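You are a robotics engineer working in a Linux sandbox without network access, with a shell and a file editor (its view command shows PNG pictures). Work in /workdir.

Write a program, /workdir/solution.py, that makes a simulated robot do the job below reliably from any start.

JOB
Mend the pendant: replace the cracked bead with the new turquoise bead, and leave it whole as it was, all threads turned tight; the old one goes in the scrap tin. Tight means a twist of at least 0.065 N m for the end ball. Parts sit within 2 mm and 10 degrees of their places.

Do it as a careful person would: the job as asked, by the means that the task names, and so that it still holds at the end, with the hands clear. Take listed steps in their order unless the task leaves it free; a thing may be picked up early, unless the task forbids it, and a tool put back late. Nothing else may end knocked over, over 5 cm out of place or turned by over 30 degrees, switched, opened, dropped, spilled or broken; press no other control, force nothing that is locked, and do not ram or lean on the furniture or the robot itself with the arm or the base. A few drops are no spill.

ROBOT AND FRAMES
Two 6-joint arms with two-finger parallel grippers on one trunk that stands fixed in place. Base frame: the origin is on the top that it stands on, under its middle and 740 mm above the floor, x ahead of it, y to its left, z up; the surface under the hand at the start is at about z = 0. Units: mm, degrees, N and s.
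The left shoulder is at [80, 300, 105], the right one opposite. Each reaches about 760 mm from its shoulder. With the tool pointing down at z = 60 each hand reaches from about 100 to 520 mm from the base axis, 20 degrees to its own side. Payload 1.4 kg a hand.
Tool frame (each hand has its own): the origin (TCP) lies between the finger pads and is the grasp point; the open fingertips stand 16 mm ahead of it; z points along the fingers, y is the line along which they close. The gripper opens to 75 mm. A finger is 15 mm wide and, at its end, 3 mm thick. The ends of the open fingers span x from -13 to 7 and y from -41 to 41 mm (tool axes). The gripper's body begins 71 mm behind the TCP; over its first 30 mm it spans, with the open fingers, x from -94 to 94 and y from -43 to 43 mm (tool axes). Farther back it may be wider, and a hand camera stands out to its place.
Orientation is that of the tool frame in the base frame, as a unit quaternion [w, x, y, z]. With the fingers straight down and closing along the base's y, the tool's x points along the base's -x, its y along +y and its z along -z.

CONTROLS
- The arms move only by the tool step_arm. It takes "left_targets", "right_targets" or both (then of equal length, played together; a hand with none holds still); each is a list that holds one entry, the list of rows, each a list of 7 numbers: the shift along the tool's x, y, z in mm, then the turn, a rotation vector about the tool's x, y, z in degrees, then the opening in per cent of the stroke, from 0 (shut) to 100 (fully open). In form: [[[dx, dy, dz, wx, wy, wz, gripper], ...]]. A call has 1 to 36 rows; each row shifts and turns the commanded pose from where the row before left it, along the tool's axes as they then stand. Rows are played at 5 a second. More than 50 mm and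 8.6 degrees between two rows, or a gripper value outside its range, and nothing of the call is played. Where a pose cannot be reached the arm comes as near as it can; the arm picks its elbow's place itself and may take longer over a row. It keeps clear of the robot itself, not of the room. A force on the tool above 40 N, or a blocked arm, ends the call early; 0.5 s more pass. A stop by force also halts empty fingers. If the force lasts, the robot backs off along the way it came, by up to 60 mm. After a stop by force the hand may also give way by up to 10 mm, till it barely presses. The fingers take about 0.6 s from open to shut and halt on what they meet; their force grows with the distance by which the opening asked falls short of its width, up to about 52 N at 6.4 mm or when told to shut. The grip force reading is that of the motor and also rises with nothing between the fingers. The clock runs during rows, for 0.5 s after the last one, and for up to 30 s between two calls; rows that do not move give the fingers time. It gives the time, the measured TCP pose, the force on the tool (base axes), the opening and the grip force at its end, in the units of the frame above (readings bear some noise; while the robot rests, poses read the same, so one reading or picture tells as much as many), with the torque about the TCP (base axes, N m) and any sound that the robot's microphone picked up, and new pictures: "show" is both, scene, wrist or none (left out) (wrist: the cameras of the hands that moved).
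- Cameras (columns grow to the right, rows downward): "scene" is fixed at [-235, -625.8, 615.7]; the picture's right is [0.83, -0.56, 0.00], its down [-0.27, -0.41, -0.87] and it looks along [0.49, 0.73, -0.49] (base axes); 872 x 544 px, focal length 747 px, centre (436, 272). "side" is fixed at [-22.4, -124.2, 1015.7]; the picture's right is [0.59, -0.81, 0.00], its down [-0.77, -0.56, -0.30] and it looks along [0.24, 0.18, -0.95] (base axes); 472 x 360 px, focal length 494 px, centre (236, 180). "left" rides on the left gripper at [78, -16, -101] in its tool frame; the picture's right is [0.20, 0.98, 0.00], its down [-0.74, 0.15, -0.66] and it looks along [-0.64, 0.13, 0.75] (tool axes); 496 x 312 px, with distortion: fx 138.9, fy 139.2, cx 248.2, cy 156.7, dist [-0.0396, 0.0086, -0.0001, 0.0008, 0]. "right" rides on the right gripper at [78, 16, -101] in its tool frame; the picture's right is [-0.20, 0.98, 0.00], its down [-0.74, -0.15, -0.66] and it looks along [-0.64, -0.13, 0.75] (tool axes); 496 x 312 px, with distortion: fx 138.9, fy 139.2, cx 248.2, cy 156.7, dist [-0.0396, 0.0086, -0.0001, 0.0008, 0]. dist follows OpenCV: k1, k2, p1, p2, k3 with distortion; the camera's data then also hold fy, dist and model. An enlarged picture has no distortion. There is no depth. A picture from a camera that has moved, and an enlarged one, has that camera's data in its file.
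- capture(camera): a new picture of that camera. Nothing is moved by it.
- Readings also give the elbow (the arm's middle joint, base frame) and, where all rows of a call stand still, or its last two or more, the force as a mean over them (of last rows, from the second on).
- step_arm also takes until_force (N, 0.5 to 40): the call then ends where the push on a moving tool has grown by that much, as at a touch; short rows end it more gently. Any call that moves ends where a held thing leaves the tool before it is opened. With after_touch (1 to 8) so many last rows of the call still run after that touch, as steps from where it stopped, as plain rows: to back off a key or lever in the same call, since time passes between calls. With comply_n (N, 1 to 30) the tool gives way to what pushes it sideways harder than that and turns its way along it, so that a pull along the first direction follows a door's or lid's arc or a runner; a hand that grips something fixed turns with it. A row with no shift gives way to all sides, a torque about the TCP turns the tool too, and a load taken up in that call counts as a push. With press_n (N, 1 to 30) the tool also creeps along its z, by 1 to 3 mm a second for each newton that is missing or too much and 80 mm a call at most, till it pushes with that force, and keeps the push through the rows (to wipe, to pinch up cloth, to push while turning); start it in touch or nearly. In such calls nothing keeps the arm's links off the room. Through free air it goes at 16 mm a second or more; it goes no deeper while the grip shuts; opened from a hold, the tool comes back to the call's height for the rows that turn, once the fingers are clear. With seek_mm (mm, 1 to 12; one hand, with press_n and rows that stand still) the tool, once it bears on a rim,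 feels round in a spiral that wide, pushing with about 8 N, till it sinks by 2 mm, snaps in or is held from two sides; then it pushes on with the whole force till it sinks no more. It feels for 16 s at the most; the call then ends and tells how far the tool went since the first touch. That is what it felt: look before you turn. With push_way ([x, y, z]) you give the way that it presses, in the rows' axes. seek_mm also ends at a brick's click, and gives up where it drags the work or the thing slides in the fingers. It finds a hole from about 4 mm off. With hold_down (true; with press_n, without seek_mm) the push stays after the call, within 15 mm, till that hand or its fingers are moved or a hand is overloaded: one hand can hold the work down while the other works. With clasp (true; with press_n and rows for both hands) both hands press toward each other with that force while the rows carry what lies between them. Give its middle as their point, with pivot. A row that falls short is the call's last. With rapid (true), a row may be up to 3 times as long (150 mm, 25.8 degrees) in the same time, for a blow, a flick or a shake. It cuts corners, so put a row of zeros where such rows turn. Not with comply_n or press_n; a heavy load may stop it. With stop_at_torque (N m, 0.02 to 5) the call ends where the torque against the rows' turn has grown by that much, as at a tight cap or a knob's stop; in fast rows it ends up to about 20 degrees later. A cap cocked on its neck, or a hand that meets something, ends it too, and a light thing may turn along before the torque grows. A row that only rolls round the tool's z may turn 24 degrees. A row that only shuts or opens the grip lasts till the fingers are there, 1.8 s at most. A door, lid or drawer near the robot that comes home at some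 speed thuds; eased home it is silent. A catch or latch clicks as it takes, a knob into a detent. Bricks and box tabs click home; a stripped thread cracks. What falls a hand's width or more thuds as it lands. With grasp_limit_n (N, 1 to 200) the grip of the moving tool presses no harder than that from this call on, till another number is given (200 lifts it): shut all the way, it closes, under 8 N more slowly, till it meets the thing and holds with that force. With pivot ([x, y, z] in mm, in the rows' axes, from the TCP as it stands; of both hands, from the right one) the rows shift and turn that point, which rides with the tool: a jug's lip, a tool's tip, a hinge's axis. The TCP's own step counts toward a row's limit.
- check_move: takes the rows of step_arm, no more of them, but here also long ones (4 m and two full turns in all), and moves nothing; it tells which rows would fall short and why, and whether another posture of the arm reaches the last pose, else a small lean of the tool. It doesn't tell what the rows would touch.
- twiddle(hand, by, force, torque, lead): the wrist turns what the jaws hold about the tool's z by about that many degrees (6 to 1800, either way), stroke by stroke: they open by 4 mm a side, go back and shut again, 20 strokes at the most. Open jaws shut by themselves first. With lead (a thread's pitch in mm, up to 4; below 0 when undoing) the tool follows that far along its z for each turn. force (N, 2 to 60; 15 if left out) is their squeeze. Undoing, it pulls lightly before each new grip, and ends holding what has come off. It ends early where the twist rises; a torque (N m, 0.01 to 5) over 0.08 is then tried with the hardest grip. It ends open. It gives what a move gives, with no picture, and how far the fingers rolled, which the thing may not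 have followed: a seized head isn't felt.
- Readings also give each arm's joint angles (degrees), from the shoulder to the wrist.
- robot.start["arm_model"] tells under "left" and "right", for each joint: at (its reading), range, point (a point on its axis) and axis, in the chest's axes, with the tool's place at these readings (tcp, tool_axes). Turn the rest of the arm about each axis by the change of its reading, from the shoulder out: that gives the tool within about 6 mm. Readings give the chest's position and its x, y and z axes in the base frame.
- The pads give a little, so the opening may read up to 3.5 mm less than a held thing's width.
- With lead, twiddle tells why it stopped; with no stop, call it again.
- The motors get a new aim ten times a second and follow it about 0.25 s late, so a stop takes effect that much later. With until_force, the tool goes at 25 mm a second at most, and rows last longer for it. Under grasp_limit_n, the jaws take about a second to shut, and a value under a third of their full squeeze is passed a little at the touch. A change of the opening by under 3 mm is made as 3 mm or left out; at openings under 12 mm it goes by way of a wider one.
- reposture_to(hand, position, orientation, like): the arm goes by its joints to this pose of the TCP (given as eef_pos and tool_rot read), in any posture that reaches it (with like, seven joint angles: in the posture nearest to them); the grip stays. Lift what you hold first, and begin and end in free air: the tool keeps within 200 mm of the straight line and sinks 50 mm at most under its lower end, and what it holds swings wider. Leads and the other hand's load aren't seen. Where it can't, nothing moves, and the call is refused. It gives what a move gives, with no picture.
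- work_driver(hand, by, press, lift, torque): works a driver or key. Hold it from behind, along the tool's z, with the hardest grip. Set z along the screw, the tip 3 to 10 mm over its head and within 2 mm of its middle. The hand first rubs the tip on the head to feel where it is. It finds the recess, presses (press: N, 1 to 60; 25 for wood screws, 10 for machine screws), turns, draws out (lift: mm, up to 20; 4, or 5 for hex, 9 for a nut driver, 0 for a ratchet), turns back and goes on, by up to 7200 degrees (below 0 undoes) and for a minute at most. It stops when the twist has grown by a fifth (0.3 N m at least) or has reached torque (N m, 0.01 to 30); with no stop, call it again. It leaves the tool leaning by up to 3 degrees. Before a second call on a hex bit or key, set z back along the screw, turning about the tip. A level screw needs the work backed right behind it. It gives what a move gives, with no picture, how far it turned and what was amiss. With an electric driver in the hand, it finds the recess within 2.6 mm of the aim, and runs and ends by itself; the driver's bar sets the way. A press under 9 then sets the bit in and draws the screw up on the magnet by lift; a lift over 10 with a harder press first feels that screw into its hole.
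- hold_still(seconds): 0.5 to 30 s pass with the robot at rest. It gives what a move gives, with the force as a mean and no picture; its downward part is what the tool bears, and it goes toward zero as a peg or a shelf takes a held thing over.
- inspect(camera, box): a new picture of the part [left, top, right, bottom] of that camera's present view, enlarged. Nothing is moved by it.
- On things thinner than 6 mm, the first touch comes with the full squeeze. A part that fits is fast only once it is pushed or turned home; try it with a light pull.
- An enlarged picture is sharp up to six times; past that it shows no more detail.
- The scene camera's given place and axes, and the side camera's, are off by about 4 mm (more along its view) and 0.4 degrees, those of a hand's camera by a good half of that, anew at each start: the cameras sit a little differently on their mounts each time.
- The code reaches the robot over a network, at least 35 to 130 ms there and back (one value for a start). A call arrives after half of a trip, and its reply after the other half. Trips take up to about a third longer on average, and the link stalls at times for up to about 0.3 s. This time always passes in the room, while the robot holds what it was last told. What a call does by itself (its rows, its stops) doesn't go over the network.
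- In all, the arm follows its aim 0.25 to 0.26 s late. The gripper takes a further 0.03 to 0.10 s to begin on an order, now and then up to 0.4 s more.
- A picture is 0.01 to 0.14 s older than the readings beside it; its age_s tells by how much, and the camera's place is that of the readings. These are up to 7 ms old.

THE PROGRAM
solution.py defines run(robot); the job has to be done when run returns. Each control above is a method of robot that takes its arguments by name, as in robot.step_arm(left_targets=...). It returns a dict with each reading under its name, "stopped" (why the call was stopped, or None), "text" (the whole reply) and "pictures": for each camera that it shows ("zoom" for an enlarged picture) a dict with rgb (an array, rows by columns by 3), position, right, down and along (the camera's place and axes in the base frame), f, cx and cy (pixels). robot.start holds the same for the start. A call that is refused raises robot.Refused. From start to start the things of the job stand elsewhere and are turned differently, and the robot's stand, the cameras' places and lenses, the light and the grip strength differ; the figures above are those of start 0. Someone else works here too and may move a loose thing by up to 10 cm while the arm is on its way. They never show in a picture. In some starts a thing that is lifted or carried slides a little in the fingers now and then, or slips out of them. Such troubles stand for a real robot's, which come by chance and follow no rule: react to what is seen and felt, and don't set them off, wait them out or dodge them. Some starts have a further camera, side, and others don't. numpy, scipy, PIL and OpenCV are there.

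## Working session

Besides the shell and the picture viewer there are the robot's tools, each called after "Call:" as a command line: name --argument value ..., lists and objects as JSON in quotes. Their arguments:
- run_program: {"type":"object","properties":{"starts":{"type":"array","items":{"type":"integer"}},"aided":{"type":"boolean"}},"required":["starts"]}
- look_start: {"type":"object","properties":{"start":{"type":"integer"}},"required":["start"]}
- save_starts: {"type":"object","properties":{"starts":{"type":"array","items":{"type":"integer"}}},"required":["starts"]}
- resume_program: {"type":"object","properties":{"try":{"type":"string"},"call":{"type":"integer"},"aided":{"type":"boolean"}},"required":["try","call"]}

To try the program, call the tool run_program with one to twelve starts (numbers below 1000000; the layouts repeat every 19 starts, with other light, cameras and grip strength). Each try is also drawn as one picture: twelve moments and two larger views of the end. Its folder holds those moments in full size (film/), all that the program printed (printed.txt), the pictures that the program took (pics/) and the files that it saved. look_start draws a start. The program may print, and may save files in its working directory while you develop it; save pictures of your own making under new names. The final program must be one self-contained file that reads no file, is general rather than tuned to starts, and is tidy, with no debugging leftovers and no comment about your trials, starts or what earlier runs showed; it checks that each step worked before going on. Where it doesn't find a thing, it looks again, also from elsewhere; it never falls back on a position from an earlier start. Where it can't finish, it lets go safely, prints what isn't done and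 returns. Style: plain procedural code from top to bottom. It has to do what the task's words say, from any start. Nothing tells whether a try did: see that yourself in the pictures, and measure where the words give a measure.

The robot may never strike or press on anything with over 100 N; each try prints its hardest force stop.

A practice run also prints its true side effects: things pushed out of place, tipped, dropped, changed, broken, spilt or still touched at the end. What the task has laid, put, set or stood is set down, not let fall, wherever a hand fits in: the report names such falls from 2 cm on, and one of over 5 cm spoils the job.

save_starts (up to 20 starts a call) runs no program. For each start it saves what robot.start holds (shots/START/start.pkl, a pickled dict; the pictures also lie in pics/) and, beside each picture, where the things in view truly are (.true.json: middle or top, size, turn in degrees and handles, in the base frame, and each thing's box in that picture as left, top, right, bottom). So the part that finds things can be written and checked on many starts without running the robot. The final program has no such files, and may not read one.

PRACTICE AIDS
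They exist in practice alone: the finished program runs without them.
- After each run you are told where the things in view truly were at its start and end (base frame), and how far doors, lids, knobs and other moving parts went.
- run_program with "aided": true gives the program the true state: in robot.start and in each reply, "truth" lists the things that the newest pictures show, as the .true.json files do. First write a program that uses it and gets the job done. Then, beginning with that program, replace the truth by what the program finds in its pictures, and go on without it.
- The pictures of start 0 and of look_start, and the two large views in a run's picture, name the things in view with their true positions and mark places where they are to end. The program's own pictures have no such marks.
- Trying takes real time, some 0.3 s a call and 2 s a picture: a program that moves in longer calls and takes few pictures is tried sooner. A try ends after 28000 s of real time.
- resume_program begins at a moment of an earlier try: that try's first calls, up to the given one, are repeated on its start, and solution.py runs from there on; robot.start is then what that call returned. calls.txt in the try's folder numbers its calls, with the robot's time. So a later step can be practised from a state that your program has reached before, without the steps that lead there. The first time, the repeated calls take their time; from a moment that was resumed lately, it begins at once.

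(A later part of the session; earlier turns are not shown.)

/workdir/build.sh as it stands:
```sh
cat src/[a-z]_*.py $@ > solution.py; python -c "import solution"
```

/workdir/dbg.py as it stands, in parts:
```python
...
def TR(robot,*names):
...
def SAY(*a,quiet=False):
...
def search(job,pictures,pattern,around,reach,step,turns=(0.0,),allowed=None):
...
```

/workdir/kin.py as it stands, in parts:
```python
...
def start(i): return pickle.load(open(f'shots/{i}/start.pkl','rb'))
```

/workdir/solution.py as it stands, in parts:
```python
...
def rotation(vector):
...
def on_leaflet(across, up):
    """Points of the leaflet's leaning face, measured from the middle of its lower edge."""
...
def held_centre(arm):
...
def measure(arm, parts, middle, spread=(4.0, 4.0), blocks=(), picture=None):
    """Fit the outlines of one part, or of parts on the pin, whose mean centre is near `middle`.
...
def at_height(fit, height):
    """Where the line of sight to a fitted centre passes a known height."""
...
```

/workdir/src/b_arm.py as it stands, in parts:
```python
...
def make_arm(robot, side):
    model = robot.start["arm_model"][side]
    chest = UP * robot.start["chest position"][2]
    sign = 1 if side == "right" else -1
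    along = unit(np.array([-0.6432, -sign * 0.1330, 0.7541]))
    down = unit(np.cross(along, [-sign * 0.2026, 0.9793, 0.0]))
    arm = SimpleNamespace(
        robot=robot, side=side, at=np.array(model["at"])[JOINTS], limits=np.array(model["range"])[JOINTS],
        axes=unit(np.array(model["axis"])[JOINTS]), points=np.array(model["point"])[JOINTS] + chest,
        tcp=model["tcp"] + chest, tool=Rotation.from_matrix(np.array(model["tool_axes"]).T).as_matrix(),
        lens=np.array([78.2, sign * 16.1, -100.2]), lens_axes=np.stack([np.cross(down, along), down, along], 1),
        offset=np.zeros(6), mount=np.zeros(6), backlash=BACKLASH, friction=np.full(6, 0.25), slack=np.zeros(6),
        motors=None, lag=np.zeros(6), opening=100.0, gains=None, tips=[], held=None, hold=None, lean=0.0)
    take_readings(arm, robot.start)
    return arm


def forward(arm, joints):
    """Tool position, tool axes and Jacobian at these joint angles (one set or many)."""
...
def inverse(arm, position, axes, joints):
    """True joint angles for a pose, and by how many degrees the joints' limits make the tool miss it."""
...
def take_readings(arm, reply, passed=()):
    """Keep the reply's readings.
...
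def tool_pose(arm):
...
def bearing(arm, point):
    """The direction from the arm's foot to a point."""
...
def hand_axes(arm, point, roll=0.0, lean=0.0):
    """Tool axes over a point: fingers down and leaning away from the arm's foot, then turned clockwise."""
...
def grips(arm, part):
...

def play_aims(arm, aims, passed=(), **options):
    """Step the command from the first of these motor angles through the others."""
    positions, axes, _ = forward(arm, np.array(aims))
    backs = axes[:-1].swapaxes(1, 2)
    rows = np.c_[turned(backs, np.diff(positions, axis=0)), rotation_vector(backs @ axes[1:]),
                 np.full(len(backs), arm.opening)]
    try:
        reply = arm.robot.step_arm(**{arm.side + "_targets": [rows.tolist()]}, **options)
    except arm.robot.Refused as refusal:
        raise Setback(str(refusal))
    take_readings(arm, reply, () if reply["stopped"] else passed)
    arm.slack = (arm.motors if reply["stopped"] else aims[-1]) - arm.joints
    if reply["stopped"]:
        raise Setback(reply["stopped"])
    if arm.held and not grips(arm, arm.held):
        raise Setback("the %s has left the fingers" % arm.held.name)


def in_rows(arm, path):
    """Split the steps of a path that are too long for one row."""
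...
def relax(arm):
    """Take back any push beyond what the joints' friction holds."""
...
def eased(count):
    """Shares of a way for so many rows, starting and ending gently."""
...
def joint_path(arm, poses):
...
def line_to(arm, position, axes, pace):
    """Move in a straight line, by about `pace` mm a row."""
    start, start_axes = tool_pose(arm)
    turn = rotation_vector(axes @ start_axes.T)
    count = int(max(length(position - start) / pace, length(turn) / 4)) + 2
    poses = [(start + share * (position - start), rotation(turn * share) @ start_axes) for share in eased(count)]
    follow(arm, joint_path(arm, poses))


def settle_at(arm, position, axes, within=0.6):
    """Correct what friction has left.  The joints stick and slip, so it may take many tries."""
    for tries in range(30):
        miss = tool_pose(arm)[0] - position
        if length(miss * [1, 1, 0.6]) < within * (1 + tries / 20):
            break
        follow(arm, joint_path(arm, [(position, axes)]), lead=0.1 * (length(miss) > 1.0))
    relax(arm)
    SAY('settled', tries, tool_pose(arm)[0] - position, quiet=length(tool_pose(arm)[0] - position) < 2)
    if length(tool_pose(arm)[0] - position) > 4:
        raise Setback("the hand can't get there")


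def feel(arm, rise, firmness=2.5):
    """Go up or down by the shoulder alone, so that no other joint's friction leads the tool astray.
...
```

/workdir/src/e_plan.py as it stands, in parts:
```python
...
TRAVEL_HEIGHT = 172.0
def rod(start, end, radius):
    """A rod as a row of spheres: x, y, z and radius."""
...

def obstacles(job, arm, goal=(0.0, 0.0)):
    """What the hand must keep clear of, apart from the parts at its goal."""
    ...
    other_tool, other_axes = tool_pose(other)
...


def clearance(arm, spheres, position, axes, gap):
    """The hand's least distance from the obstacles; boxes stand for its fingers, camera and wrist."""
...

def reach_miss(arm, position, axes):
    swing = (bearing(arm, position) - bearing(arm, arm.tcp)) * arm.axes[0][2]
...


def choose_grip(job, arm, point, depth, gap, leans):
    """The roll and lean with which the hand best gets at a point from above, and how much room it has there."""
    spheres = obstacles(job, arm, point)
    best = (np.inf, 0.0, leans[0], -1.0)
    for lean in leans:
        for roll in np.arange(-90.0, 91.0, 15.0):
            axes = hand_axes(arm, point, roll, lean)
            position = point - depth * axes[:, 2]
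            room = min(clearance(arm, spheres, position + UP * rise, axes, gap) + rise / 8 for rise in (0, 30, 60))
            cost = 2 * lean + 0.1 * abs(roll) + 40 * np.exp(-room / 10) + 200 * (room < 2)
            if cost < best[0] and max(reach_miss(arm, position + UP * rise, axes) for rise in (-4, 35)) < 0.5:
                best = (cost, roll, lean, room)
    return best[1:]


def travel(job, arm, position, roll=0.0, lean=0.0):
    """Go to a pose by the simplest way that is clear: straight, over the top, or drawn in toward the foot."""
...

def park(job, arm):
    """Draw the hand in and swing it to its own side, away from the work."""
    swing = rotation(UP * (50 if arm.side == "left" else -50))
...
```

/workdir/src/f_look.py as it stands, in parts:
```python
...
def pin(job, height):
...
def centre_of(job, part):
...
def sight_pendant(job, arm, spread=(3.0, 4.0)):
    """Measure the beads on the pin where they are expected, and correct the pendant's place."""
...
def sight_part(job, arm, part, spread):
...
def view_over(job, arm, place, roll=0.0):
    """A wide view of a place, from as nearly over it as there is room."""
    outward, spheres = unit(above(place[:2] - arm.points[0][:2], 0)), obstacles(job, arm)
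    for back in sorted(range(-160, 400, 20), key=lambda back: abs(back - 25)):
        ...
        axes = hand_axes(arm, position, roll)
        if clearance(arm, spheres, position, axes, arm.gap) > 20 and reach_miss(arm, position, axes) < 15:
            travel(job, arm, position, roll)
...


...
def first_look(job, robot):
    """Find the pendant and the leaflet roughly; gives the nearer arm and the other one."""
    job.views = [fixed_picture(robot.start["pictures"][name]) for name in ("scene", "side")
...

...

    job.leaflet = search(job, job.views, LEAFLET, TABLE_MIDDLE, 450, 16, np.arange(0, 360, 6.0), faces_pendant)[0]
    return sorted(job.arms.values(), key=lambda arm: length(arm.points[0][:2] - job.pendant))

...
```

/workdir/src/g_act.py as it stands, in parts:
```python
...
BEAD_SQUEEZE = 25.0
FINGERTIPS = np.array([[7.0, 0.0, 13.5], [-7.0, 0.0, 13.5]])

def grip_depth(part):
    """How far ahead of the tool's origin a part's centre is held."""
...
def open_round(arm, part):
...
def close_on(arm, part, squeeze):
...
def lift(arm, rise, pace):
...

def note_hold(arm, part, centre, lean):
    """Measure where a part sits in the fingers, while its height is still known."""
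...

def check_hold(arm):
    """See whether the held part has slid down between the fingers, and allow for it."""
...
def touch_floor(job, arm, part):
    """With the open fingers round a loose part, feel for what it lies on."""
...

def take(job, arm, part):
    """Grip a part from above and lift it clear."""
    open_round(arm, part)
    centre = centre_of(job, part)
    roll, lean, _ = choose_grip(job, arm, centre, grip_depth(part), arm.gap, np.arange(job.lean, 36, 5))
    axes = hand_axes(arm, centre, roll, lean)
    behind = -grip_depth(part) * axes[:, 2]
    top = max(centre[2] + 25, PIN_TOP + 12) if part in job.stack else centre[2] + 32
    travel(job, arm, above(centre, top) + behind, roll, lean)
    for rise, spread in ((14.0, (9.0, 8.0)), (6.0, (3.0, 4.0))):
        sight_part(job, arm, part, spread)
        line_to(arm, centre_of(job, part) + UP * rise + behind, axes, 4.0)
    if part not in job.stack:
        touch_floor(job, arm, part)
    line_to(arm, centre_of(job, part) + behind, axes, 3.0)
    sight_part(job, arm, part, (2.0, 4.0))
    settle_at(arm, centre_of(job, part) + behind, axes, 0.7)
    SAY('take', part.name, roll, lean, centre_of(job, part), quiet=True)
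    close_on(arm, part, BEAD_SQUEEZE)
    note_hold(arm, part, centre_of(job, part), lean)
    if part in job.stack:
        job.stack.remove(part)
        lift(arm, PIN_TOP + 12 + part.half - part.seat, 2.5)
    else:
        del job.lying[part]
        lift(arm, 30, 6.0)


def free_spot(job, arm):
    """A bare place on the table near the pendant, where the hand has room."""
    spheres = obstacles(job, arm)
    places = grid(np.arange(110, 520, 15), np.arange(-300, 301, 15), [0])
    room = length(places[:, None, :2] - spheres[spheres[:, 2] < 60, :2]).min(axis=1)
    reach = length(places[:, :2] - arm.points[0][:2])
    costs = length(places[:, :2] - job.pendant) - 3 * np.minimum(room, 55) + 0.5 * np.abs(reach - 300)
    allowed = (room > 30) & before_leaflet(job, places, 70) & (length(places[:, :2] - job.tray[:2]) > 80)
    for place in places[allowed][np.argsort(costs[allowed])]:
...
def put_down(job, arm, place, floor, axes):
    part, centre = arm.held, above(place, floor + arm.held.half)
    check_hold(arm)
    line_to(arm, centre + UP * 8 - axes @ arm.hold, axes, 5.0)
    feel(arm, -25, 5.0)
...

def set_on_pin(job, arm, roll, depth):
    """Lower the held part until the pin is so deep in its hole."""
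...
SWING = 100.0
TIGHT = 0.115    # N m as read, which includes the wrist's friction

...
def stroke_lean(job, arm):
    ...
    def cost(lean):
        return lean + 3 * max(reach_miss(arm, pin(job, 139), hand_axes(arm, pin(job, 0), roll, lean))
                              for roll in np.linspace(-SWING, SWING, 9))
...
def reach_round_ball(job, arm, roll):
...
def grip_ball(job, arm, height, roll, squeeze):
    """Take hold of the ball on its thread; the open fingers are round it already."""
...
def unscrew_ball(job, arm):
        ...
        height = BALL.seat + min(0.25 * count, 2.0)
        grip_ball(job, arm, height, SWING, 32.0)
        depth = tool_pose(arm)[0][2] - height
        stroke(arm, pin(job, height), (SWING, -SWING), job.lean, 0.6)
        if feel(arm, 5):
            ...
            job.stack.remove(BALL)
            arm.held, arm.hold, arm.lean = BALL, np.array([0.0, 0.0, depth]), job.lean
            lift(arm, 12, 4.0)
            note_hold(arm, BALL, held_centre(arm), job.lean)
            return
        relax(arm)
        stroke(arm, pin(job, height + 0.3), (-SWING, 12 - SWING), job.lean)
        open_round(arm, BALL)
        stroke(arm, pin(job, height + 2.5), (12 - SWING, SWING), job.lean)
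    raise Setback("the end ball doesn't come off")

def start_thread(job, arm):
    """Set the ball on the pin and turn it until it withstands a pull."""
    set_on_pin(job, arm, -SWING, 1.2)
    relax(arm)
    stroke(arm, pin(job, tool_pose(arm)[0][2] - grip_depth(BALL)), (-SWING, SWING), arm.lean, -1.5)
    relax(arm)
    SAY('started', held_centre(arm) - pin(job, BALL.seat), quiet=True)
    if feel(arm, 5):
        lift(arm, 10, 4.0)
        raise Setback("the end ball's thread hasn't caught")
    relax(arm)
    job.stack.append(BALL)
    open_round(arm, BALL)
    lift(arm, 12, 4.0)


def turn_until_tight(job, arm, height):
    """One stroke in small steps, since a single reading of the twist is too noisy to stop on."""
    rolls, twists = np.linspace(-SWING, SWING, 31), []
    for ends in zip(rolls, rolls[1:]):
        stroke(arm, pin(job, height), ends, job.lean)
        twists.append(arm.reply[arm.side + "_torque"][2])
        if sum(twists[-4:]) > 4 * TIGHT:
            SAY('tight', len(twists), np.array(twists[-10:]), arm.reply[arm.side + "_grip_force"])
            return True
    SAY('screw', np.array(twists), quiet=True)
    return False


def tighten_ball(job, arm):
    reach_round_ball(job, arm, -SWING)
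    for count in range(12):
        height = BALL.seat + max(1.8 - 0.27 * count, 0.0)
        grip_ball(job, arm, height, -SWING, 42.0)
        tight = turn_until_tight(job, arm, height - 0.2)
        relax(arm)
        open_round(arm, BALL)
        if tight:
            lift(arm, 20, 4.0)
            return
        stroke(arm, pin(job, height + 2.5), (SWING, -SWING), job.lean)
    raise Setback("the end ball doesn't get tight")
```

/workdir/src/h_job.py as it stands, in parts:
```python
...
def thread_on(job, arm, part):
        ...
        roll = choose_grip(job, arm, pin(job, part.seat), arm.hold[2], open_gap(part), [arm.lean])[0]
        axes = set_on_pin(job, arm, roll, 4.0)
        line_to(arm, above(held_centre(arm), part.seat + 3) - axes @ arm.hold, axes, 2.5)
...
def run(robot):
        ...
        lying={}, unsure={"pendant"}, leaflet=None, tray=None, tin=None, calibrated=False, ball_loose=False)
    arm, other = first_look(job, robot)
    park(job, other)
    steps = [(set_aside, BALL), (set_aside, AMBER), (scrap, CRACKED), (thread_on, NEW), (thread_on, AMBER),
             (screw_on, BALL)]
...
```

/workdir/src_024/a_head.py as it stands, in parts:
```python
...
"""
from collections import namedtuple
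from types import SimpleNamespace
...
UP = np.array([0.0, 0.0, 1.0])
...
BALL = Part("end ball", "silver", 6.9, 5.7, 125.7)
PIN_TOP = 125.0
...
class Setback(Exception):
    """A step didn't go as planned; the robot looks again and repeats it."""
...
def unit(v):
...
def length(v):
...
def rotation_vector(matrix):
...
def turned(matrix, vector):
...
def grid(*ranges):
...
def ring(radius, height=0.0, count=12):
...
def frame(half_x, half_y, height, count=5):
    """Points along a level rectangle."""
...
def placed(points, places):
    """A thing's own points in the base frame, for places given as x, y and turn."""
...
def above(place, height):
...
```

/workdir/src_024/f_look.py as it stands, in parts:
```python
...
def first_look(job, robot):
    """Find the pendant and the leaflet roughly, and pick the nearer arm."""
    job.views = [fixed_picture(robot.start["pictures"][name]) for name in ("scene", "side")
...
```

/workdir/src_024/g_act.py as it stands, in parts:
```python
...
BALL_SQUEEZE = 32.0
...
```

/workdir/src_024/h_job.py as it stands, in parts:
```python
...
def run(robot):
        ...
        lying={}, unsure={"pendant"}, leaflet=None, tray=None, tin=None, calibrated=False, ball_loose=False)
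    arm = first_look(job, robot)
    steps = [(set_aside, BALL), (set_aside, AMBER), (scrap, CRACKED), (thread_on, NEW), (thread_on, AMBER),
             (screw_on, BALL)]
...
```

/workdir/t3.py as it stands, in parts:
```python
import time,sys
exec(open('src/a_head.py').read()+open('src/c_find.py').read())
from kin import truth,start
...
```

```bash
cd /workdir
cat > sub.py <<'E'
def sub(f,a,b,n=1):
    s=open('src/'+f).read(); assert s.count(a)>=1,(f,a); open('src/'+f,'w').write(s.replace(a,b) if n==0 else s.replace(a,b,n))
def func(f,name,new):
    import re
    s=open('src/'+f).read(); m=re.search(r'^def %s\(.*?(?=^\n\n\S|\Z)'%name,s,re.S|re.M); assert m,(f,name)
    tail=s[m.end():]
    open('src/'+f,'w').write(s[:m.start()]+(new.strip('\n')+'\n' if new else '')+((tail if new else tail[2:]) if tail else '\n\n'))
E
python - <<'E'
from sub import *
sub('a_head.py','from collections','import re\nfrom collections')
sub('b_arm.py','motors=None, lag=np.zeros(6), opening=100.0, gains=None, tips=[], held=None, hold=None, lean=0.0)',
 'motors=None, lag=np.zeros(6), sent=np.zeros(6), opening=100.0, gains=None, tips=[], raised=False,\n        held=None, hold=None, lean=0.0)')
func('b_arm.py','play_aims','''
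def rows_through(arm, aims):
    """The rows that step the command from the first of these motor angles through the others."""
    positions, axes, _ = forward(arm, np.array(aims))
    backs = axes[:-1].swapaxes(1, 2)
    rows = np.c_[turned(backs, np.diff(positions, axis=0)), rotation_vector(backs @ axes[1:]),
                 np.full(len(backs), arm.opening)]
    return {arm.side + "_targets": [rows.tolist()]}


def play_aims(arm, aims, passed=(), **options):
    try:
        reply = arm.robot.step_arm(**rows_through(arm, aims), **options)
    except arm.robot.Refused as refusal:
        raise Setback(str(refusal))
    take_readings(arm, reply, () if reply["stopped"] else passed)
    arm.slack = (arm.motors if reply["stopped"] else aims[-1]) - arm.joints
    arm.sent = arm.sent + aims[-1] - aims[0]
    if reply["stopped"]:
        raise Setback(reply["stopped"])
    if arm.held and not grips(arm, arm.held):
        raise Setback("the %s has left the fingers" % arm.held.name)
''')
func('b_arm.py','follow','''
def led_aims(arm, targets, lead=1.0):
    """The present aim, then those that bring the joints to the targets: each is led by its friction and backlash.

    In free air no joint stays farther than that from its command, which keeps the reckoning from drifting.
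    """
    play = arm.friction + arm.backlash
    joints, slack = arm.joints, np.clip(arm.slack, -play, play)
    aims = [joints + slack]
    for target in targets:
        step = target - joints
        led = np.clip(slack + lead * step * np.clip(np.abs(step) * 60, 0, 10), -play, play)
        joints, slack = target, np.where(step * (led - slack) > 0, led, slack)
        aims.append(joints + slack)
    return aims


def follow(arm, path, lead=1.0):
    """Run through true joint angles."""
    targets = in_rows(arm, path) - arm.offset
    aims = led_aims(arm, targets, lead)
    for first in range(0, len(targets), 36):
        play_aims(arm, aims[first:first + 37], targets[first:first + 36])
''')
sub('b_arm.py','''    follow(arm, joint_path(arm, poses))
''','''    follow(arm, joint_path(arm, poses))
    if length(tool_pose(arm)[0] - position) > 25:
        raise Setback("the hand can't get there")
''')
func('b_arm.py','settle_at','''
def settle_at(arm, position, axes, within):
    """Correct what friction has left.  The joints stick and slip, so it may take many tries."""
    before = arm.sent - arm.joints
    for tries in range(30):
        now, _, jacobian = forward(arm, arm.joints + arm.offset)
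        if length((now - position) * [1, 1, 0.6]) < within * (1 + tries / 20):
            break
        in_vain = arm.sent - arm.joints - before
        if length(jacobian[:3] @ in_vain) > 18:
            play_aims(arm, [arm.joints + arm.slack + in_vain * share for share in (1, 0.5, 0)])
            raise Setback("the hand is held back")
        follow(arm, joint_path(arm, [(position, axes)]), lead=0.1 * (length(now - position) > 1.0))
    relax(arm)
    SAY('settled', tries, tool_pose(arm)[0] - position, 'vain', jacobian[:3] @ (arm.sent - arm.joints - before), quiet=length(tool_pose(arm)[0] - position) < 2.5)
''')

# ---- planning
func('e_plan.py','obstacles','''
def other_arm(job, arm):
    return job.arms["left" if arm.side == "right" else "right"]


def arm_spheres(arm):
    position, axes = tool_pose(arm)
    elbow, wrist = arm.reply[arm.side + "_elbow"], position - 220 * axes[:, 2]
    return np.vstack([rod(above(arm.points[0], 105), elbow, 45), rod(elbow, wrist, 45), rod(wrist, position, 100)])


def obstacles(job, arm, goal=(0.0, 0.0)):
    """What the hand must keep clear of, apart from the parts at its goal."""
    spheres = [rod([0, 0, 0], [0, 0, 70], 55), rod([0, 0, 60], [-90, 0, 400], 38), arm_spheres(other_arm(job, arm))]
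    spheres += [rod(above(each.points[0], 0), above(each.points[0], 105), 52) for each in job.arms.values()]
    pendant = job.pendant
    spheres += [rod(above(pendant, 20), above(pendant, 30), 30),
                np.c_[above(pendant, 0) + ring(48, 5, 24), np.full(24, 10)]]
    if length(pendant - goal[:2]) > 1:
        spheres.append(rod(above(pendant, 50), above(pendant, 122), 12))
    spheres += [np.r_[centre, part.radius] for part, centre in job.lying.items() if length(centre[:2] - goal[:2]) > 1]
    for place, points in ((job.leaflet, on_leaflet(np.arange(-210, 211, 14), np.arange(0, 304, 15))),
                          (job.tray, frame(68, 58, 11, 30)), (job.tin, np.vstack([ring(r, 16, 60) for r in (44, 58)]))):
        if place is not None:
            spheres.append(np.c_[placed(points, place), np.full(len(points), 2.0)])
    return np.vstack(spheres)
''')
func('e_plan.py','reach_miss','''
def posture(arm, position, axes):
    """True joint angles for a pose anywhere, and how far they miss it."""
    swing = (bearing(arm, position) - bearing(arm, arm.tcp)) * arm.axes[0][2]
    return inverse(arm, position, axes, arm.at + np.eye(6)[0] * swing)


def reachable(arm, position, axes):
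    """Whether the joints reach a pose from above, and the robot finds it clear of itself."""
    joints, misses = zip(*[posture(arm, position + UP * rise, axes) for rise in (35, -4)])
    if max(misses) > 0.5:
        return False
    way = np.linspace(arm.joints + arm.slack, joints[0] - arm.offset, 4)
    verdict = arm.robot.check_move(**rows_through(arm, [*way, joints[1] - arm.offset]))["text"]
    SAY('check_move', verdict[:150], quiet='in reach' in verdict)
    return not re.search(r"fall short: row [\\d, ]*4", verdict)
''')
func('e_plan.py','choose_grip','''
def choose_grip(job, arm, point, depth, gap, leans):
    """The roll and lean with which the hand best gets at a point from above, and how much room it has there."""
    spheres, choices = obstacles(job, arm, point), []
    for lean, roll in grid(leans, np.arange(-105, 106, 15)):
        axes = hand_axes(arm, point, roll, lean)
        position = point - depth * axes[:, 2]
        room = min(clearance(arm, spheres, position + UP * rise, axes, gap) + rise / 8 for rise in (0, 30, 60))
        cost = 2 * lean + 0.1 * abs(roll) + 40 * np.exp(-room / 10) + 200 * (room < 2)
        choices.append((cost, roll, lean, room, position, axes))
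    for _, roll, lean, room, position, axes in sorted(choices, key=lambda choice: choice[0]):
        if reachable(arm, position, axes):
            return roll, lean, room
    return 0.0, leans[0], -np.inf
''')
func('e_plan.py','park','''
def make_way(job, arm, place):
    """If the other arm is in the way to a place, draw it in and raise it.  There may be a wall beside it."""
    other, axes = other_arm(job, arm), hand_axes(arm, place)
    room = min(clearance(arm, arm_spheres(other), above(place, height), axes, 75) for height in (20, TRAVEL_HEIGHT))
    if room < 30 and not other.raised:
        other.raised = True
        travel(job, other, above(other.points[0], TRAVEL_HEIGHT) + [210, 0, 0])
        joints, raised = other.joints, np.array([0.0, -15.0, 55.0, 30.0, 90.0, 0.0])
        follow(other, [joints + share * (raised - joints) for share in eased(24)])
''')
sub('f_look.py','reach_miss(arm, position, axes) < 15','posture(arm, position, axes)[1] < 15')
sub('f_look.py','''    outward, spheres = unit(above(place[:2]''','''    make_way(job, arm, place)
    outward, spheres = unit(above(place[:2]''')
sub('f_look.py','''    return sorted(job.arms.values(), key=lambda arm: length(arm.points[0][:2] - job.pendant))''','''    return min(job.arms.values(), key=lambda arm: length(arm.points[0][:2] - job.pendant))''')
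sub('f_look.py','; gives the nearer arm and the other one.',', and pick the nearer arm.')
sub('h_job.py','''    arm, other = first_look(job, robot)
    park(job, other)
''','''    arm = first_look(job, robot)
''')
sub('h_job.py','    park(job, arm)\n','    lift(arm, 30, 6.0)\n')

# ---- acting
sub('g_act.py','13.5], [-7.0, 0.0, 13.5]','14.5], [-7.0, 0.0, 14.5]')
func('g_act.py','note_hold','')
func('g_act.py','check_hold','''
def seen_hold(arm, height=None):
    """Where the camera sees the held part, in the tool's axes.

    If its height isn't known, its distance is the median of what was thought, of what its size
    tells, and of where the line of sight passes midway between the fingers.
    """
    fit = measure(arm, [arm.held], held_centre(arm), (4.0, 0.0))
    SAY('no hold fit', quiet=bool(fit))
    if not fit:
        return arm.hold
    position, axes = tool_pose(arm)
    lens = (fit.picture.position - position) @ axes
    sight = (fit.middle - fit.picture.position) @ axes
    if height is None:
        hold = lens + sight * np.median([(arm.hold[2] - lens[2]) / sight[2], 1.0, -lens[1] / sight[1]])
    else:
        hold = (at_height(fit, height) - position) @ axes
    SAY('hold', arm.held.name, height, hold, 'was', arm.hold, 'size', (lens + sight)[2], 'y', (lens - sight * lens[1] / sight[1])[2], arm.gap, quiet=height is not None or abs(hold[2] - arm.hold[2]) < 2)
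    return hold if abs(hold[1]) < 0.8 else arm.hold
''')
func('g_act.py','take','''
def take(job, arm, part):
    """Grip a part from above and lift it clear."""
    open_round(arm, part)
    centre, on_pin = centre_of(job, part), part in job.stack
    roll, lean, room = choose_grip(job, arm, centre, grip_depth(part), arm.gap, np.arange(job.lean, 41, 5))
    if room < -10:
        raise Setback("the %s is out of reach" % part.name)
    axes = hand_axes(arm, centre, roll, lean)
    behind = -grip_depth(part) * axes[:, 2]
    top = max(centre[2] + 25, PIN_TOP + 12) if on_pin else centre[2] + 32
    travel(job, arm, above(centre, top) + behind, roll, lean)
    for rise, spread in ((14.0, (9.0, 8.0)), (6.0, (3.0, 4.0))):
        sight_part(job, arm, part, spread)
        line_to(arm, centre_of(job, part) + UP * rise + behind, axes, 4.0)
    if not on_pin:
        touch_floor(job, arm, part)
    for _ in range(3):
        line_to(arm, centre_of(job, part) + behind, axes, 3.0)
        sight_part(job, arm, part, (2.0, 4.0))
        settle_at(arm, centre_of(job, part) + behind, axes, 0.7)
        SAY('take', part.name, roll, lean, room, centre_of(job, part), quiet=True)
        close_on(arm, part, BEAD_SQUEEZE)
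        position, tool_axes = tool_pose(arm)
        arm.held, arm.hold, arm.lean = part, (centre_of(job, part) - position) @ tool_axes, lean
        arm.hold = seen_hold(arm, part.seat if on_pin else None)
        if on_pin:
            job.stack.remove(part)
            return lift(arm, PIN_TOP + 12 + part.half - part.seat, 2.5)
        if arm.hold[2] < grip_depth(part) + 2.5:
            del job.lying[part]
            return lift(arm, 30, 6.0)
        job.lying[part] = held_centre(arm)
        open_round(arm, part)
    raise Setback("the fingers don't get down round the " + part.name)
''')
sub('g_act.py','''    costs = length(places[:, :2] - job.pendant) - 3 * np.minimum(room, 55) + 0.5 * np.abs(reach - 300)
''','''    costs = (length(places[:, :2] - job.pendant) - 3 * np.minimum(room, 55) + 0.5 * np.abs(reach - 300)
             - 1.5 * np.minimum(length(places), 210))
''')
sub('g_act.py','''    part, centre = arm.held, above(place, floor + arm.held.half)
    check_hold(arm)
''','''    part, centre, arm.hold = arm.held, above(place, floor + arm.held.half), seen_hold(arm)
''')
func('g_act.py','set_on_pin','''
def set_on_pin(job, arm, roll, is_on):
    """Lower the held part onto the pin until `is_on`, told how deep it went, agrees; gives the tool's axes.

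    A part that comes to rest on the pin's end is at a known height, which shows better how it's held.
    """
    part, axes = arm.held, hand_axes(arm, pin(job, 0), roll, arm.lean)
    touch = PIN_TOP + part.half
    travel(job, arm, pin(job, touch + 18) - axes @ arm.hold, roll, arm.lean)
    sight_pendant(job, arm, (6.0, 8.0))
    arm.hold = seen_hold(arm)
    for aside in ([0, 0, 0], [0, 0, 0], [1.4, 0, 0], [-1.4, 0, 0], [0, 1.2, 0], [0, -1.2, 0]):
        line_to(arm, pin(job, touch + 4) + axes @ (aside - arm.hold), axes, 4.0)
        sight_pendant(job, arm)
        settle_at(arm, pin(job, touch + 4) + axes @ (aside - arm.hold), axes, 0.35)
        feel(arm, -11)
        relax(arm)
        depth = touch - held_centre(arm)[2]
        SAY('pin', part.name, aside, (held_centre(arm) - pin(job, touch)) @ axes, quiet=depth > 4 and not any(aside))
        resting = seen_hold(arm, touch) if depth < 3 else arm.hold
        if is_on(depth):
            return axes
        arm.hold = resting
        line_to(arm, above(held_centre(arm), touch + 5) - axes @ arm.hold, axes, 3.0)
    raise Setback("the %s doesn't go onto the pin" % part.name)
''')
sub('g_act.py','TIGHT = 0.115 ','BALL_SQUEEZE = 35.0\nTIGHT = 0.1 ')
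func('g_act.py','stroke','''
def stroke_path(arm, centre, rolls, lean, rise, shares):
    poses = []
    for share in shares:
        axes = hand_axes(arm, centre, rolls[0] + share * (rolls[1] - rolls[0]), lean)
        poses.append((centre + UP * rise * share - grip_depth(BALL) * axes[:, 2], axes))
    return joint_path(arm, poses)


def stroke(arm, centre, rolls, lean, rise=0.0):
    """Turn the hand about the pin, from one roll to another."""
    follow(arm, stroke_path(arm, centre, rolls, lean, rise, eased(int(abs(rolls[1] - rolls[0]) / 4.5) + 2)))
''')
sub('g_act.py','reach_miss(arm, pin(job, 139), hand_axes(arm, pin(job, 0), roll, lean))','posture(arm, pin(job, 139), hand_axes(arm, pin(job, 0), roll, lean))[1]')
sub('g_act.py','grip_ball(job, arm, height, SWING, 32.0)','grip_ball(job, arm, height, SWING, BALL_SQUEEZE)')
sub('g_act.py','''            arm.held, arm.hold, arm.lean = BALL, np.array([0.0, 0.0, depth]), job.lean
            lift(arm, 12, 4.0)
            note_hold(arm, BALL, held_centre(arm), job.lean)
            return
''','''            arm.held, arm.hold, arm.lean = BALL, np.array([0.0, 0.0, depth + 1.0]), job.lean
            return lift(arm, 12, 4.0)
''')
func('g_act.py','start_thread','''
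def start_thread(job, arm):
    """Set the ball on the pin and turn it until it withstands a pull."""
    def caught(depth):
        if not 0 < depth < 6:
            return False
        centre = pin(job, tool_pose(arm)[0][2] - grip_depth(BALL))
        stroke(arm, centre, (-SWING, SWING), arm.lean, -1.5)
        relax(arm)
        if not feel(arm, 5):
            return True
        stroke(arm, centre + UP * 9, (SWING, -SWING), arm.lean)
        return False

    set_on_pin(job, arm, -SWING, caught)
    relax(arm)
    job.stack.append(BALL)
    open_round(arm, BALL)
    lift(arm, 12, 4.0)
''')
func('g_act.py','turn_until_tight','''
def turn_until_tight(job, arm, height):
    """One stroke in small steps, since a single reading of the twist is too noisy to stop on.

    Gives the roll at which the twist was reached, or None.
    """
    shares, twists = np.arange(1, 61) / 60, []
    targets = np.array(stroke_path(arm, pin(job, height), (-SWING, SWING), job.lean, -0.8, shares)) - arm.offset
    aims = led_aims(arm, targets)
    for first in range(0, len(targets), 2):
        play_aims(arm, aims[first:first + 3], targets[first:first + 2])
        twists.append(arm.reply[arm.side + "_torque"][2])
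        if sum(twists[-4:]) > 4 * TIGHT:
            SAY('tight', len(twists), np.array(twists[-10:]), arm.reply[arm.side + "_grip_force"], TR(arm.robot, 'end', 'pen'))
            return SWING * (2 * shares[first + 1] - 1)
    SAY('screw', np.array(twists), TR(arm.robot, 'end', 'pen'), quiet=np.mean(twists) < 0.05)
    return None
''')
func('g_act.py','tighten_ball','''
def tighten_ball(job, arm):
    """Turn on until the twist is reached twice, from two separate grips.  The fingers slip before it's too much."""
    reach_round_ball(job, arm, -SWING)
    reached = 0
    for count in range(14):
        height = BALL.seat + max(1.8 - 0.27 * count, 0.0)
        grip_ball(job, arm, height, -SWING, BALL_SQUEEZE + 3 * max(count - 8, 0))
        roll = turn_until_tight(job, arm, height)
        reached += roll is not None
        relax(arm)
        open_round(arm, BALL)
        if reached == 2:
            return lift(arm, 20, 4.0)
        stroke(arm, pin(job, height + 2.5), (SWING if roll is None else roll, -SWING), job.lean)
    raise Setback("the end ball doesn't get tight")
''')
sub('h_job.py','axes = set_on_pin(job, arm, roll, 4.0)','axes = set_on_pin(job, arm, roll, lambda depth: depth > 4)')
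E
tail -c 200 src/e_plan.py | cat -A | tail -4; sh build.sh dbg.py; python -m pyflakes solution.py 2>/dev/null | head; grep -n "reach_miss\|check_hold\|note_hold" solution.py; grep -n -B3 "^# -----" solution.py | grep -v "^--" | awk -F'[-:]' '{print}' | cut -c1-60 | head -40
```

```text
        joints, raised = other.joints, np.array([0.0, -15.0, 55.0, 30.0, 90.0, 0.0])$
        follow(other, [joints + share * (raised - joints) for share in eased(24)])$
$
$
33-    """A step didn't go as planned; the robot looks again
34-
35-
36:# -------------------------------------------------------
83-    return np.array([place[0], place[1], height])
84-
85-
86:# -------------------------------------------------------
317-    play_aims(arm, [arm.joints + arm.slack] * 3, **optio
318-
319-
320:# ------------------------------------------------------
466-    return best[0], scores.max()
467-
468-
469:# ------------------------------------------------------
669-    return fit.picture.position + sight * (height - fit.
670-
671-
672:# ------------------------------------------------------
790-        follow(other, [joints + share * (raised - joints
791-
792-
793:# ------------------------------------------------------
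981-    raise Setback("the %s is nowhere to be seen" % part.
982-
983-
984:# ------------------------------------------------------
1143-    raise Setback("the %s doesn't go onto the pin" % pa
1144-
1145-
1146:# -----------------------------------------------------
1264-    raise Setback("the end ball doesn't get tight")
1265-
1266-
1267:# -----------------------------------------------------
```

```bash
cd /workdir && python - <<'E'
from sub import *
func('g_act.py','stroke_path','''
def stroke_path(job, arm, turn, rise, shares):
    """Joint angles that turn the hand clockwise about the pin."""
    position, axes = tool_pose(arm)
    turns = [rotation(-UP * turn * share) for share in shares]
    return joint_path(arm, [(pin(job, rise * share) + matrix @ (position - pin(job, 0)), matrix @ axes)
                            for share, matrix in zip(shares, turns)])
''')
func('g_act.py','stroke','''
def stroke(job, arm, turn, rise=0.0):
    follow(arm, stroke_path(job, arm, turn, rise, eased(int(abs(turn) / 4.5) + 2)))
''')
sub('g_act.py','stroke(arm, pin(job, height), (SWING, -SWING), job.lean, 0.6)','stroke(job, arm, -2 * SWING, 0.3)')
sub('g_act.py','stroke(arm, pin(job, height + 0.3), (-SWING, 12 - SWING), job.lean)','stroke(job, arm, 12, depth + height - tool_pose(arm)[0][2])')
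sub('g_act.py','stroke(arm, pin(job, height + 2.5), (12 - SWING, SWING), job.lean)','stroke(job, arm, 2 * SWING - 12, 2.0)')
sub('g_act.py','''        centre = pin(job, tool_pose(arm)[0][2] - grip_depth(BALL))
        stroke(arm, centre, (-SWING, SWING), arm.lean, -1.5)
''','''        stroke(job, arm, 2 * SWING, -1.5)
''')
sub('g_act.py','''        stroke(arm, centre + UP * 9, (SWING, -SWING), arm.lean)
''','''        lift(arm, 4, 3.0)
        stroke(job, arm, -2 * SWING)
''')
func('g_act.py','turn_until_tight','''
def turn_until_tight(job, arm):
    """One stroke in small steps, as a single reading of the twist is too noisy; gives its turn and if it got tight."""
    shares, twists = np.arange(1, 61) / 60, []
    targets = np.array(stroke_path(job, arm, 2 * SWING, -0.8, shares)) - arm.offset
    aims = led_aims(arm, targets)
    for first in range(0, len(targets), 2):
        play_aims(arm, aims[first:first + 3], targets[first:first + 2])
        twists.append(arm.reply[arm.side + "_torque"][2])
        if sum(twists[-4:]) > 4 * TIGHT:
            SAY('tight', len(twists), np.array(twists[-10:]), arm.reply[arm.side + "_grip_force"], TR(arm.robot, 'end', 'pen'))
            return 2 * SWING * shares[first + 1], True
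    SAY('screw', np.array(twists), TR(arm.robot, 'end', 'pen'), quiet=np.mean(twists) < 0.05)
    return 2 * SWING, False
''')
sub('g_act.py','''        roll = turn_until_tight(job, arm, height)
        reached += roll is not None
''','''        turn, tight = turn_until_tight(job, arm)
        reached += tight
''')
sub('g_act.py','stroke(arm, pin(job, height + 2.5), (SWING if roll is None else roll, -SWING), job.lean)','stroke(job, arm, -turn, 2.0)')
E
sh build.sh dbg.py; grep -n "stroke(" solution.py
```

```text
1161:def stroke(job, arm, turn, rise=0.0):
1198:        stroke(job, arm, -2 * SWING, 0.3)
1205:        stroke(job, arm, 12, depth + height - tool_pose(arm)[0][2])
1207:        stroke(job, arm, 2 * SWING - 12, 2.0)
1216:        stroke(job, arm, 2 * SWING, -1.5)
1221:        stroke(job, arm, -2 * SWING)
1259:        stroke(job, arm, -turn, 2.0)
```

Call:
run_program --starts '[3,4,8,10]' --aided true

```text
start 3: the program ran to its end; ended at 986 s after 772 calls; force stops 0; side effects: none; picture: runs/027_start3/film.png
truly, at the start (base frame, mm): pendant clamp middle [173.0, -44.0, 63.0], turned -88.0 degrees; onyx bead middle [173.0, -44.0, 66.0], turned -88.0 degrees; spacer bead middle [173.0, -44.0, 79.0], turned -88.0 degrees; turquoise bead middle [188.0, 163.0, 16.0], turned -21.0 degrees; amber bead middle [173.0, -44.0, 112.0], turned -88.0 degrees; end ball middle [173.0, -44.0, 126.0], turned -88.0 degrees; cracked bead middle [173.0, -44.0, 94.0], turned -88.0 degrees; scrap tin top [200.0, -163.0, 4.0], turned -97.0 degrees; scrap tin middle [200.0, -163.0, 9.0], turned -97.0 degrees; bead tray middle [216.0, 143.0, 7.0], turned -94.0 degrees; leaflet middle [411.0, 15.0, 133.0], turned -89.0 degrees
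truly, at the end (base frame, mm): pendant clamp middle [172.0, -44.0, 63.0], turned -89.0 degrees; onyx bead middle [172.0, -45.0, 65.0], turned -89.0 degrees; spacer bead middle [172.0, -45.0, 79.0], turned -90.0 degrees; turquoise bead middle [172.0, -45.0, 94.0], turned 72.0 degrees; amber bead middle [172.0, -45.0, 112.0], turned -89.0 degrees; end ball middle [172.0, -44.0, 126.0], turned -147.0 degrees; cracked bead middle [202.0, -167.0, 14.0], turned -125.0 degrees; scrap tin top [200.0, -163.0, 4.0], turned -97.0 degrees; scrap tin middle [200.0, -163.0, 9.0], turned -97.0 degrees; leaflet middle [411.0, 15.0, 133.0], turned -89.0 degrees; bead tray middle [216.0, 143.0, 7.0], turned -94.0 degrees
pin end ball [0, 0, 0] [ 0.32 -0.61  2.6 ]
tight 16 [0.08 0.02 0.06 0.06 0.03 0.07 0.05 0.07 0.09 0.2 ] 28.2 penda(172, -44, 63)y-89t0 end b(172, -44, 126)y-136t0
tight 5 [-0.02  0.06  0.11  0.14  0.12] 32.0 penda(172, -44, 63)y-89t0 end b(172, -44, 126)y-147t0

start 4: the program ran to its end; ended at 1098 s after 828 calls; force stops 0; side effects: none; picture: runs/027_start4/film.png
truly, at the start (base frame, mm): pendant clamp middle [435.0, 160.0, 63.0], turned 141.0 degrees; onyx bead middle [435.0, 160.0, 66.0], turned 141.0 degrees; spacer bead middle [435.0, 160.0, 79.0], turned 141.0 degrees; turquoise bead middle [582.0, 50.0, 16.0], turned -84.0 degrees; amber bead middle [435.0, 160.0, 112.0], turned 141.0 degrees; end ball middle [435.0, 160.0, 126.0], turned 141.0 degrees; cracked bead middle [435.0, 160.0, 94.0], turned 141.0 degrees; scrap tin top [292.0, 59.0, 4.0], turned 152.0 degrees; leaflet middle [345.0, -162.0, 133.0], turned -177.0 degrees; scrap tin middle [292.0, 59.0, 9.0], turned 152.0 degrees; bead tray middle [587.0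, 48.0, 7.0], turned -171.0 degrees
truly, at the end (base frame, mm): pendant clamp middle [434.0, 160.0, 63.0], turned 141.0 degrees; onyx bead middle [434.0, 159.0, 65.0], turned 141.0 degrees; spacer bead middle [434.0, 159.0, 79.0], turned 140.0 degrees; turquoise bead middle [434.0, 159.0, 94.0], turned -83.0 degrees; amber bead middle [434.0, 159.0, 112.0], turned 154.0 degrees; end ball middle [434.0, 160.0, 126.0], turned 85.0 degrees; cracked bead middle [290.0, 64.0, 14.0], turned 115.0 degrees; scrap tin top [292.0, 59.0, 4.0], turned 152.0 degrees; leaflet middle [345.0, -162.0, 133.0], turned -177.0 degrees; scrap tin middle [292.0, 59.0, 9.0], turned 152.0 degrees; bead tray middle [587.0, 48.0, 7.0], turned -171.0 degrees
settled 4 [ 0.25  0.32 -2.82] vain [-1.71 -2.26  7.99]
pin turquoise bead [0, 0, 0] [-2.75 -0.35 -0.1 ]
pin amber bead [0, 0, 0] [ 0.15 -0.24  2.92]
pin amber bead [0, 0, 0] [-2.48 -0.33 -3.39]
pin amber bead [1.4, 0, 0] [-0.18 -0.28  7.86]
pin end ball [0, 0, 0] [ 0.04 -0.55  2.99]
tight 14 [0.02 0.03 0.04 0.04 0.04 0.05 0.07 0.08 0.16 0.1 ] 29.4 penda(434, 159, 63)y141t0 end b(434, 159, 126)y108t0
tight 4 [0.19 0.1  0.09 0.16] 30.9 penda(434, 160, 63)y141t0 end b(434, 160, 126)y85t0

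start 8: the program ran to its end; ended at 1023 s after 794 calls; force stops 0; side effects: none; picture: runs/027_start8/film.png
truly, at the start (base frame, mm): pendant clamp middle [172.0, -25.0, 63.0], turned -103.0 degrees; onyx bead middle [172.0, -25.0, 66.0], turned -103.0 degrees; spacer bead middle [172.0, -25.0, 79.0], turned -103.0 degrees; turquoise bead middle [172.0, 136.0, 16.0], turned -179.0 degrees; amber bead middle [172.0, -25.0, 112.0], turned -103.0 degrees; end ball middle [172.0, -25.0, 126.0], turned -103.0 degrees; cracked bead middle [172.0, -25.0, 94.0], turned -103.0 degrees; scrap tin top [207.0, -170.0, 4.0], turned -118.0 degrees; scrap tin middle [207.0, -170.0, 9.0], turned -118.0 degrees; bead tray middle [214.0, 131.0, 7.0], turned -94.0 degrees; leaflet middle [439.0, 6.0, 133.0], turned -100.0 degrees
truly, at the end (base frame, mm): pendant clamp middle [171.0, -25.0, 63.0], turned -103.0 degrees; onyx bead middle [171.0, -25.0, 65.0], turned -104.0 degrees; spacer bead middle [171.0, -25.0, 79.0], turned -105.0 degrees; turquoise bead middle [171.0, -26.0, 94.0], turned -114.0 degrees; amber bead middle [171.0, -25.0, 112.0], turned -106.0 degrees; end ball middle [171.0, -25.0, 126.0], turned -143.0 degrees; cracked bead middle [202.0, -173.0, 14.0], turned -132.0 degrees; scrap tin top [207.0, -170.0, 4.0], turned -118.0 degrees; scrap tin middle [207.0, -170.0, 9.0], turned -118.0 degrees; bead tray middle [214.0, 131.0, 7.0], turned -94.0 degrees; leaflet middle [439.0, 6.0, 133.0], turned -100.0 degrees
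hold turquoise bead None [-3.82  0.75 12.77] was [-0.75 -1.05 10.38] size 12.77 y 17.96 19.9
pin turquoise bead [0, 0, 0] [-0.19  0.03 -4.68]
pin end ball [0, 0, 0] [ 1.07 -0.45  1.76]
tight 16 [0.04 0.07 0.07 0.03 0.09 0.07 0.12 0.11 0.08 0.13] 33.3 penda(171, -25, 63)y-103t0 end b(171, -25, 126)y-130t0
tight 5 [0.06 0.09 0.11 0.14 0.12] 32.7 penda(171, -25, 63)y-103t0 end b(171, -25, 126)y-143t0

start 10: the program ran to its end; ended at 969 s after 722 calls; force stops 0; side effects: none; picture: runs/027_start10/film.png
truly, at the start (base frame, mm): pendant clamp middle [81.0, -119.0, 63.0], turned -86.0 degrees; onyx bead middle [81.0, -119.0, 66.0], turned -86.0 degrees; spacer bead middle [81.0, -119.0, 79.0], turned -86.0 degrees; turquoise bead middle [190.0, 90.0, 16.0], turned 164.0 degrees; amber bead middle [81.0, -119.0, 112.0], turned -86.0 degrees; end ball middle [81.0, -119.0, 126.0], turned -86.0 degrees; cracked bead middle [81.0, -119.0, 94.0], turned -86.0 degrees; scrap tin top [254.0, -228.0, 4.0], turned -71.0 degrees; scrap tin middle [254.0, -228.0, 9.0], turned -71.0 degrees; leaflet middle [447.0, -184.0, 133.0], turned -88.0 degrees; bead tray middle [212.0, 78.0, 7.0], turned -106.0 degrees
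truly, at the end (base frame, mm): pendant clamp middle [81.0, -119.0, 63.0], turned -86.0 degrees; onyx bead middle [81.0, -119.0, 65.0], turned -86.0 degrees; spacer bead middle [80.0, -119.0, 79.0], turned -87.0 degrees; turquoise bead middle [80.0, -119.0, 94.0], turned -110.0 degrees; amber bead middle [80.0, -119.0, 112.0], turned -84.0 degrees; end ball middle [81.0, -119.0, 126.0], turned -124.0 degrees; cracked bead middle [252.0, -229.0, 14.0], turned -134.0 degrees; scrap tin top [254.0, -228.0, 4.0], turned -71.0 degrees; scrap tin middle [254.0, -228.0, 9.0], turned -71.0 degrees; bead tray middle [212.0, 78.0, 7.0], turned -106.0 degrees; leaflet middle [447.0, -184.0, 133.0], turned -88.0 degrees
pin end ball [0, 0, 0] [1.19 0.61 1.95]
tight 15 [ 0.05  0.06  0.05  0.06  0.05 -0.01  0.1   0.09  0.13  0.11] 28.7 penda(81, -119, 63)y-86t0 end b(81, -119, 126)y-108t0
tight 4 [0.07 0.12 0.14 0.13] 30.0 penda(81, -119, 63)y-86t0 end b(81, -119, 126)y-124t0
```

```bash
cd /workdir && cat > tq.py <<'E'
import sys,re,numpy as np,glob
np.set_printoptions(linewidth=200)
for d in sorted(glob.glob('runs/%s*'%sys.argv[1])):
    t=open(d+'/moves.txt').read()
    rows=[np.array(m.split(),float) for m in re.findall(r'## screw \[([^\]]*)\]',t)]
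    if not rows: continue
    A=np.array(rows[:6]); print(d,len(rows),'stroke means',A.mean(1).round(3),'sd',A.std().round(3)); print('   by roll',(A.mean(0).reshape(-1,3).mean(1)*1000).round().astype(int), 'max4',max(np.convolve(a,np.ones(4)/4,'valid').max() for a in A).round(3))
E
python tq.py 027; grep "## \(hold\|floor\|take turq\|down\|seat\|pin\)" runs/027_start4/moves.txt | sed 's/  */ /g; s/ bead//; s/## //' | cut -c1-130 | tail -22;  grep "## \(hold turq\|floor\|take turq\|pin turq\|seat turq\)" runs/027_start8/moves.txt | sed 's/  */ /g; s/ bead//; s/## //' | cut -c1-130 | head -9
```

```text
runs/027_start10 6 stroke means [0.013 0.014 0.011 0.017 0.012 0.016] sd 0.02
   by roll [10 12 14  8 17 16 18 15 18 11] max4 0.038
runs/027_start3 6 stroke means [0.025 0.022 0.014 0.018 0.01  0.017] sd 0.025
   by roll [20 14 14 17 22 17 16 18 17 22] max4 0.05
runs/027_start4 6 stroke means [0.013 0.028 0.016 0.027 0.02  0.018] sd 0.021
   by roll [27 13 21 28 18 22 24 21 11 20] max4 0.05
runs/027_start8 6 stroke means [0.015 0.026 0.016 0.018 0.024 0.014] sd 0.024
   by roll [22 21  8 24 18 14 27 23 16 17] max4 0.05
floor 7.03 6.0
take turquoise 0.0 29.0 19.11 [576.86 45.2 16.53]
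hold turquoise None [2.09 0.09 7.25] was [1.53 0.69 7.46] size 7.25 y 6.7 21.7
hold turquoise None [1.94 0.22 7.25] was [2.09 0.09 7.25] size 9.15 y 5.88 21.7
pin turquoise [0, 0, 0] [-2.75 -0.35 -0.1 ]
hold turquoise 134.5 [-0.17 0.65 10.03] was [1.94 0.22 7.25] size 8.88 y 6.02 21.7
pin turquoise [0, 0, 0] [3.11 0.91 7.52]
seat turquoise [ 0.81 0.01 -1.22]
floor 1.94 0.51
hold amber None [ 0.38 -0.12 11.23] was [ 0.39 -0.04 11.23] size 10.55 y 12.02 17.1
hold amber None [ 0.21 0. 11.48] was [ 0.38 -0.12 11.23] size 15.22 y 11.48 17.1
pin amber [0, 0, 0] [ 0.15 -0.24 2.92]
hold amber 133.0 [ 2.45 -0.46 8.39] was [ 0.21 0. 11.48] size 15.25 y 11.41 17.1
pin amber [0, 0, 0] [-2.48 -0.33 -3.39]
hold amber 133.0 [-0.56 -0.06 12.26] was [ 2.45 -0.46 8.39] size 12.8 y 12.66 17.1
pin amber [1.4, 0, 0] [-0.18 -0.28 7.86]
seat amber [ 0.32 -0.7 -0.31]
floor 1.4 0.02
hold end ball None [-0.14 0. 10.89] was [ 0.29 0.14 10.71] size 11.18 y 10.89 12.2
hold end ball None [-0.19 -0.04 10.89] was [-0.14 0. 10.89] size 10.18 y 11.15 12.2
pin end ball [0, 0, 0] [ 0.04 -0.55 2.99]
hold end ball 130.7 [ 2.11 -0.54 7.74] was [-0.19 -0.04 10.89] size 10.66 y 11.23 12.2
floor 11.67 6.0
take turquoise 75.0 0.0 4.13 [156.87 139.73 21.17]
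hold turquoise None [-3.82 0.75 12.77] was [-0.75 -1.05 10.38] size 12.77 y 17.96 19.9
take turquoise 75.0 0.0 4.13 [160.08 141.54 18.77]
hold turquoise None [ 1.03 0.51 10.48] was [ 0.3 0.97 10.16] size 10.48 y 13.85 20.6
hold turquoise None [-1.34 0.83 10.48] was [ 1.03 0.51 10.48] size 5.26 y 16.1 20.6
pin turquoise [0, 0, 0] [-0.19 0.03 -4.68]
hold turquoise 134.5 [-3.15 0.03 15.14] was [ 1.03 0.51 10.48] size 16.7 y 15.35 20.6
pin turquoise [0, 0, 0] [ 0.48 -0.12 6.7 ]
```

```bash
cd /workdir && grep -n "## search\|## part\|## tray" runs/027_start8/moves.txt | tail -4 | cut -c1-120; ls runs/027_start8/fit* | wc -l; python fm.py 027_start8 4 0.64 27-38
```

```text
337:## search 9 tray 1 [206.75 138.25  83.75] 0.69
338:## tray [206.75 138.25  83.75] 0.69
339:## search 10 green 1 [164.38 138.88   0.  ] 0.79
340:## part turquoise bead [164.38 138.88   0.  ] 0.79 [165.37 141.98  11.9 ]
70
```

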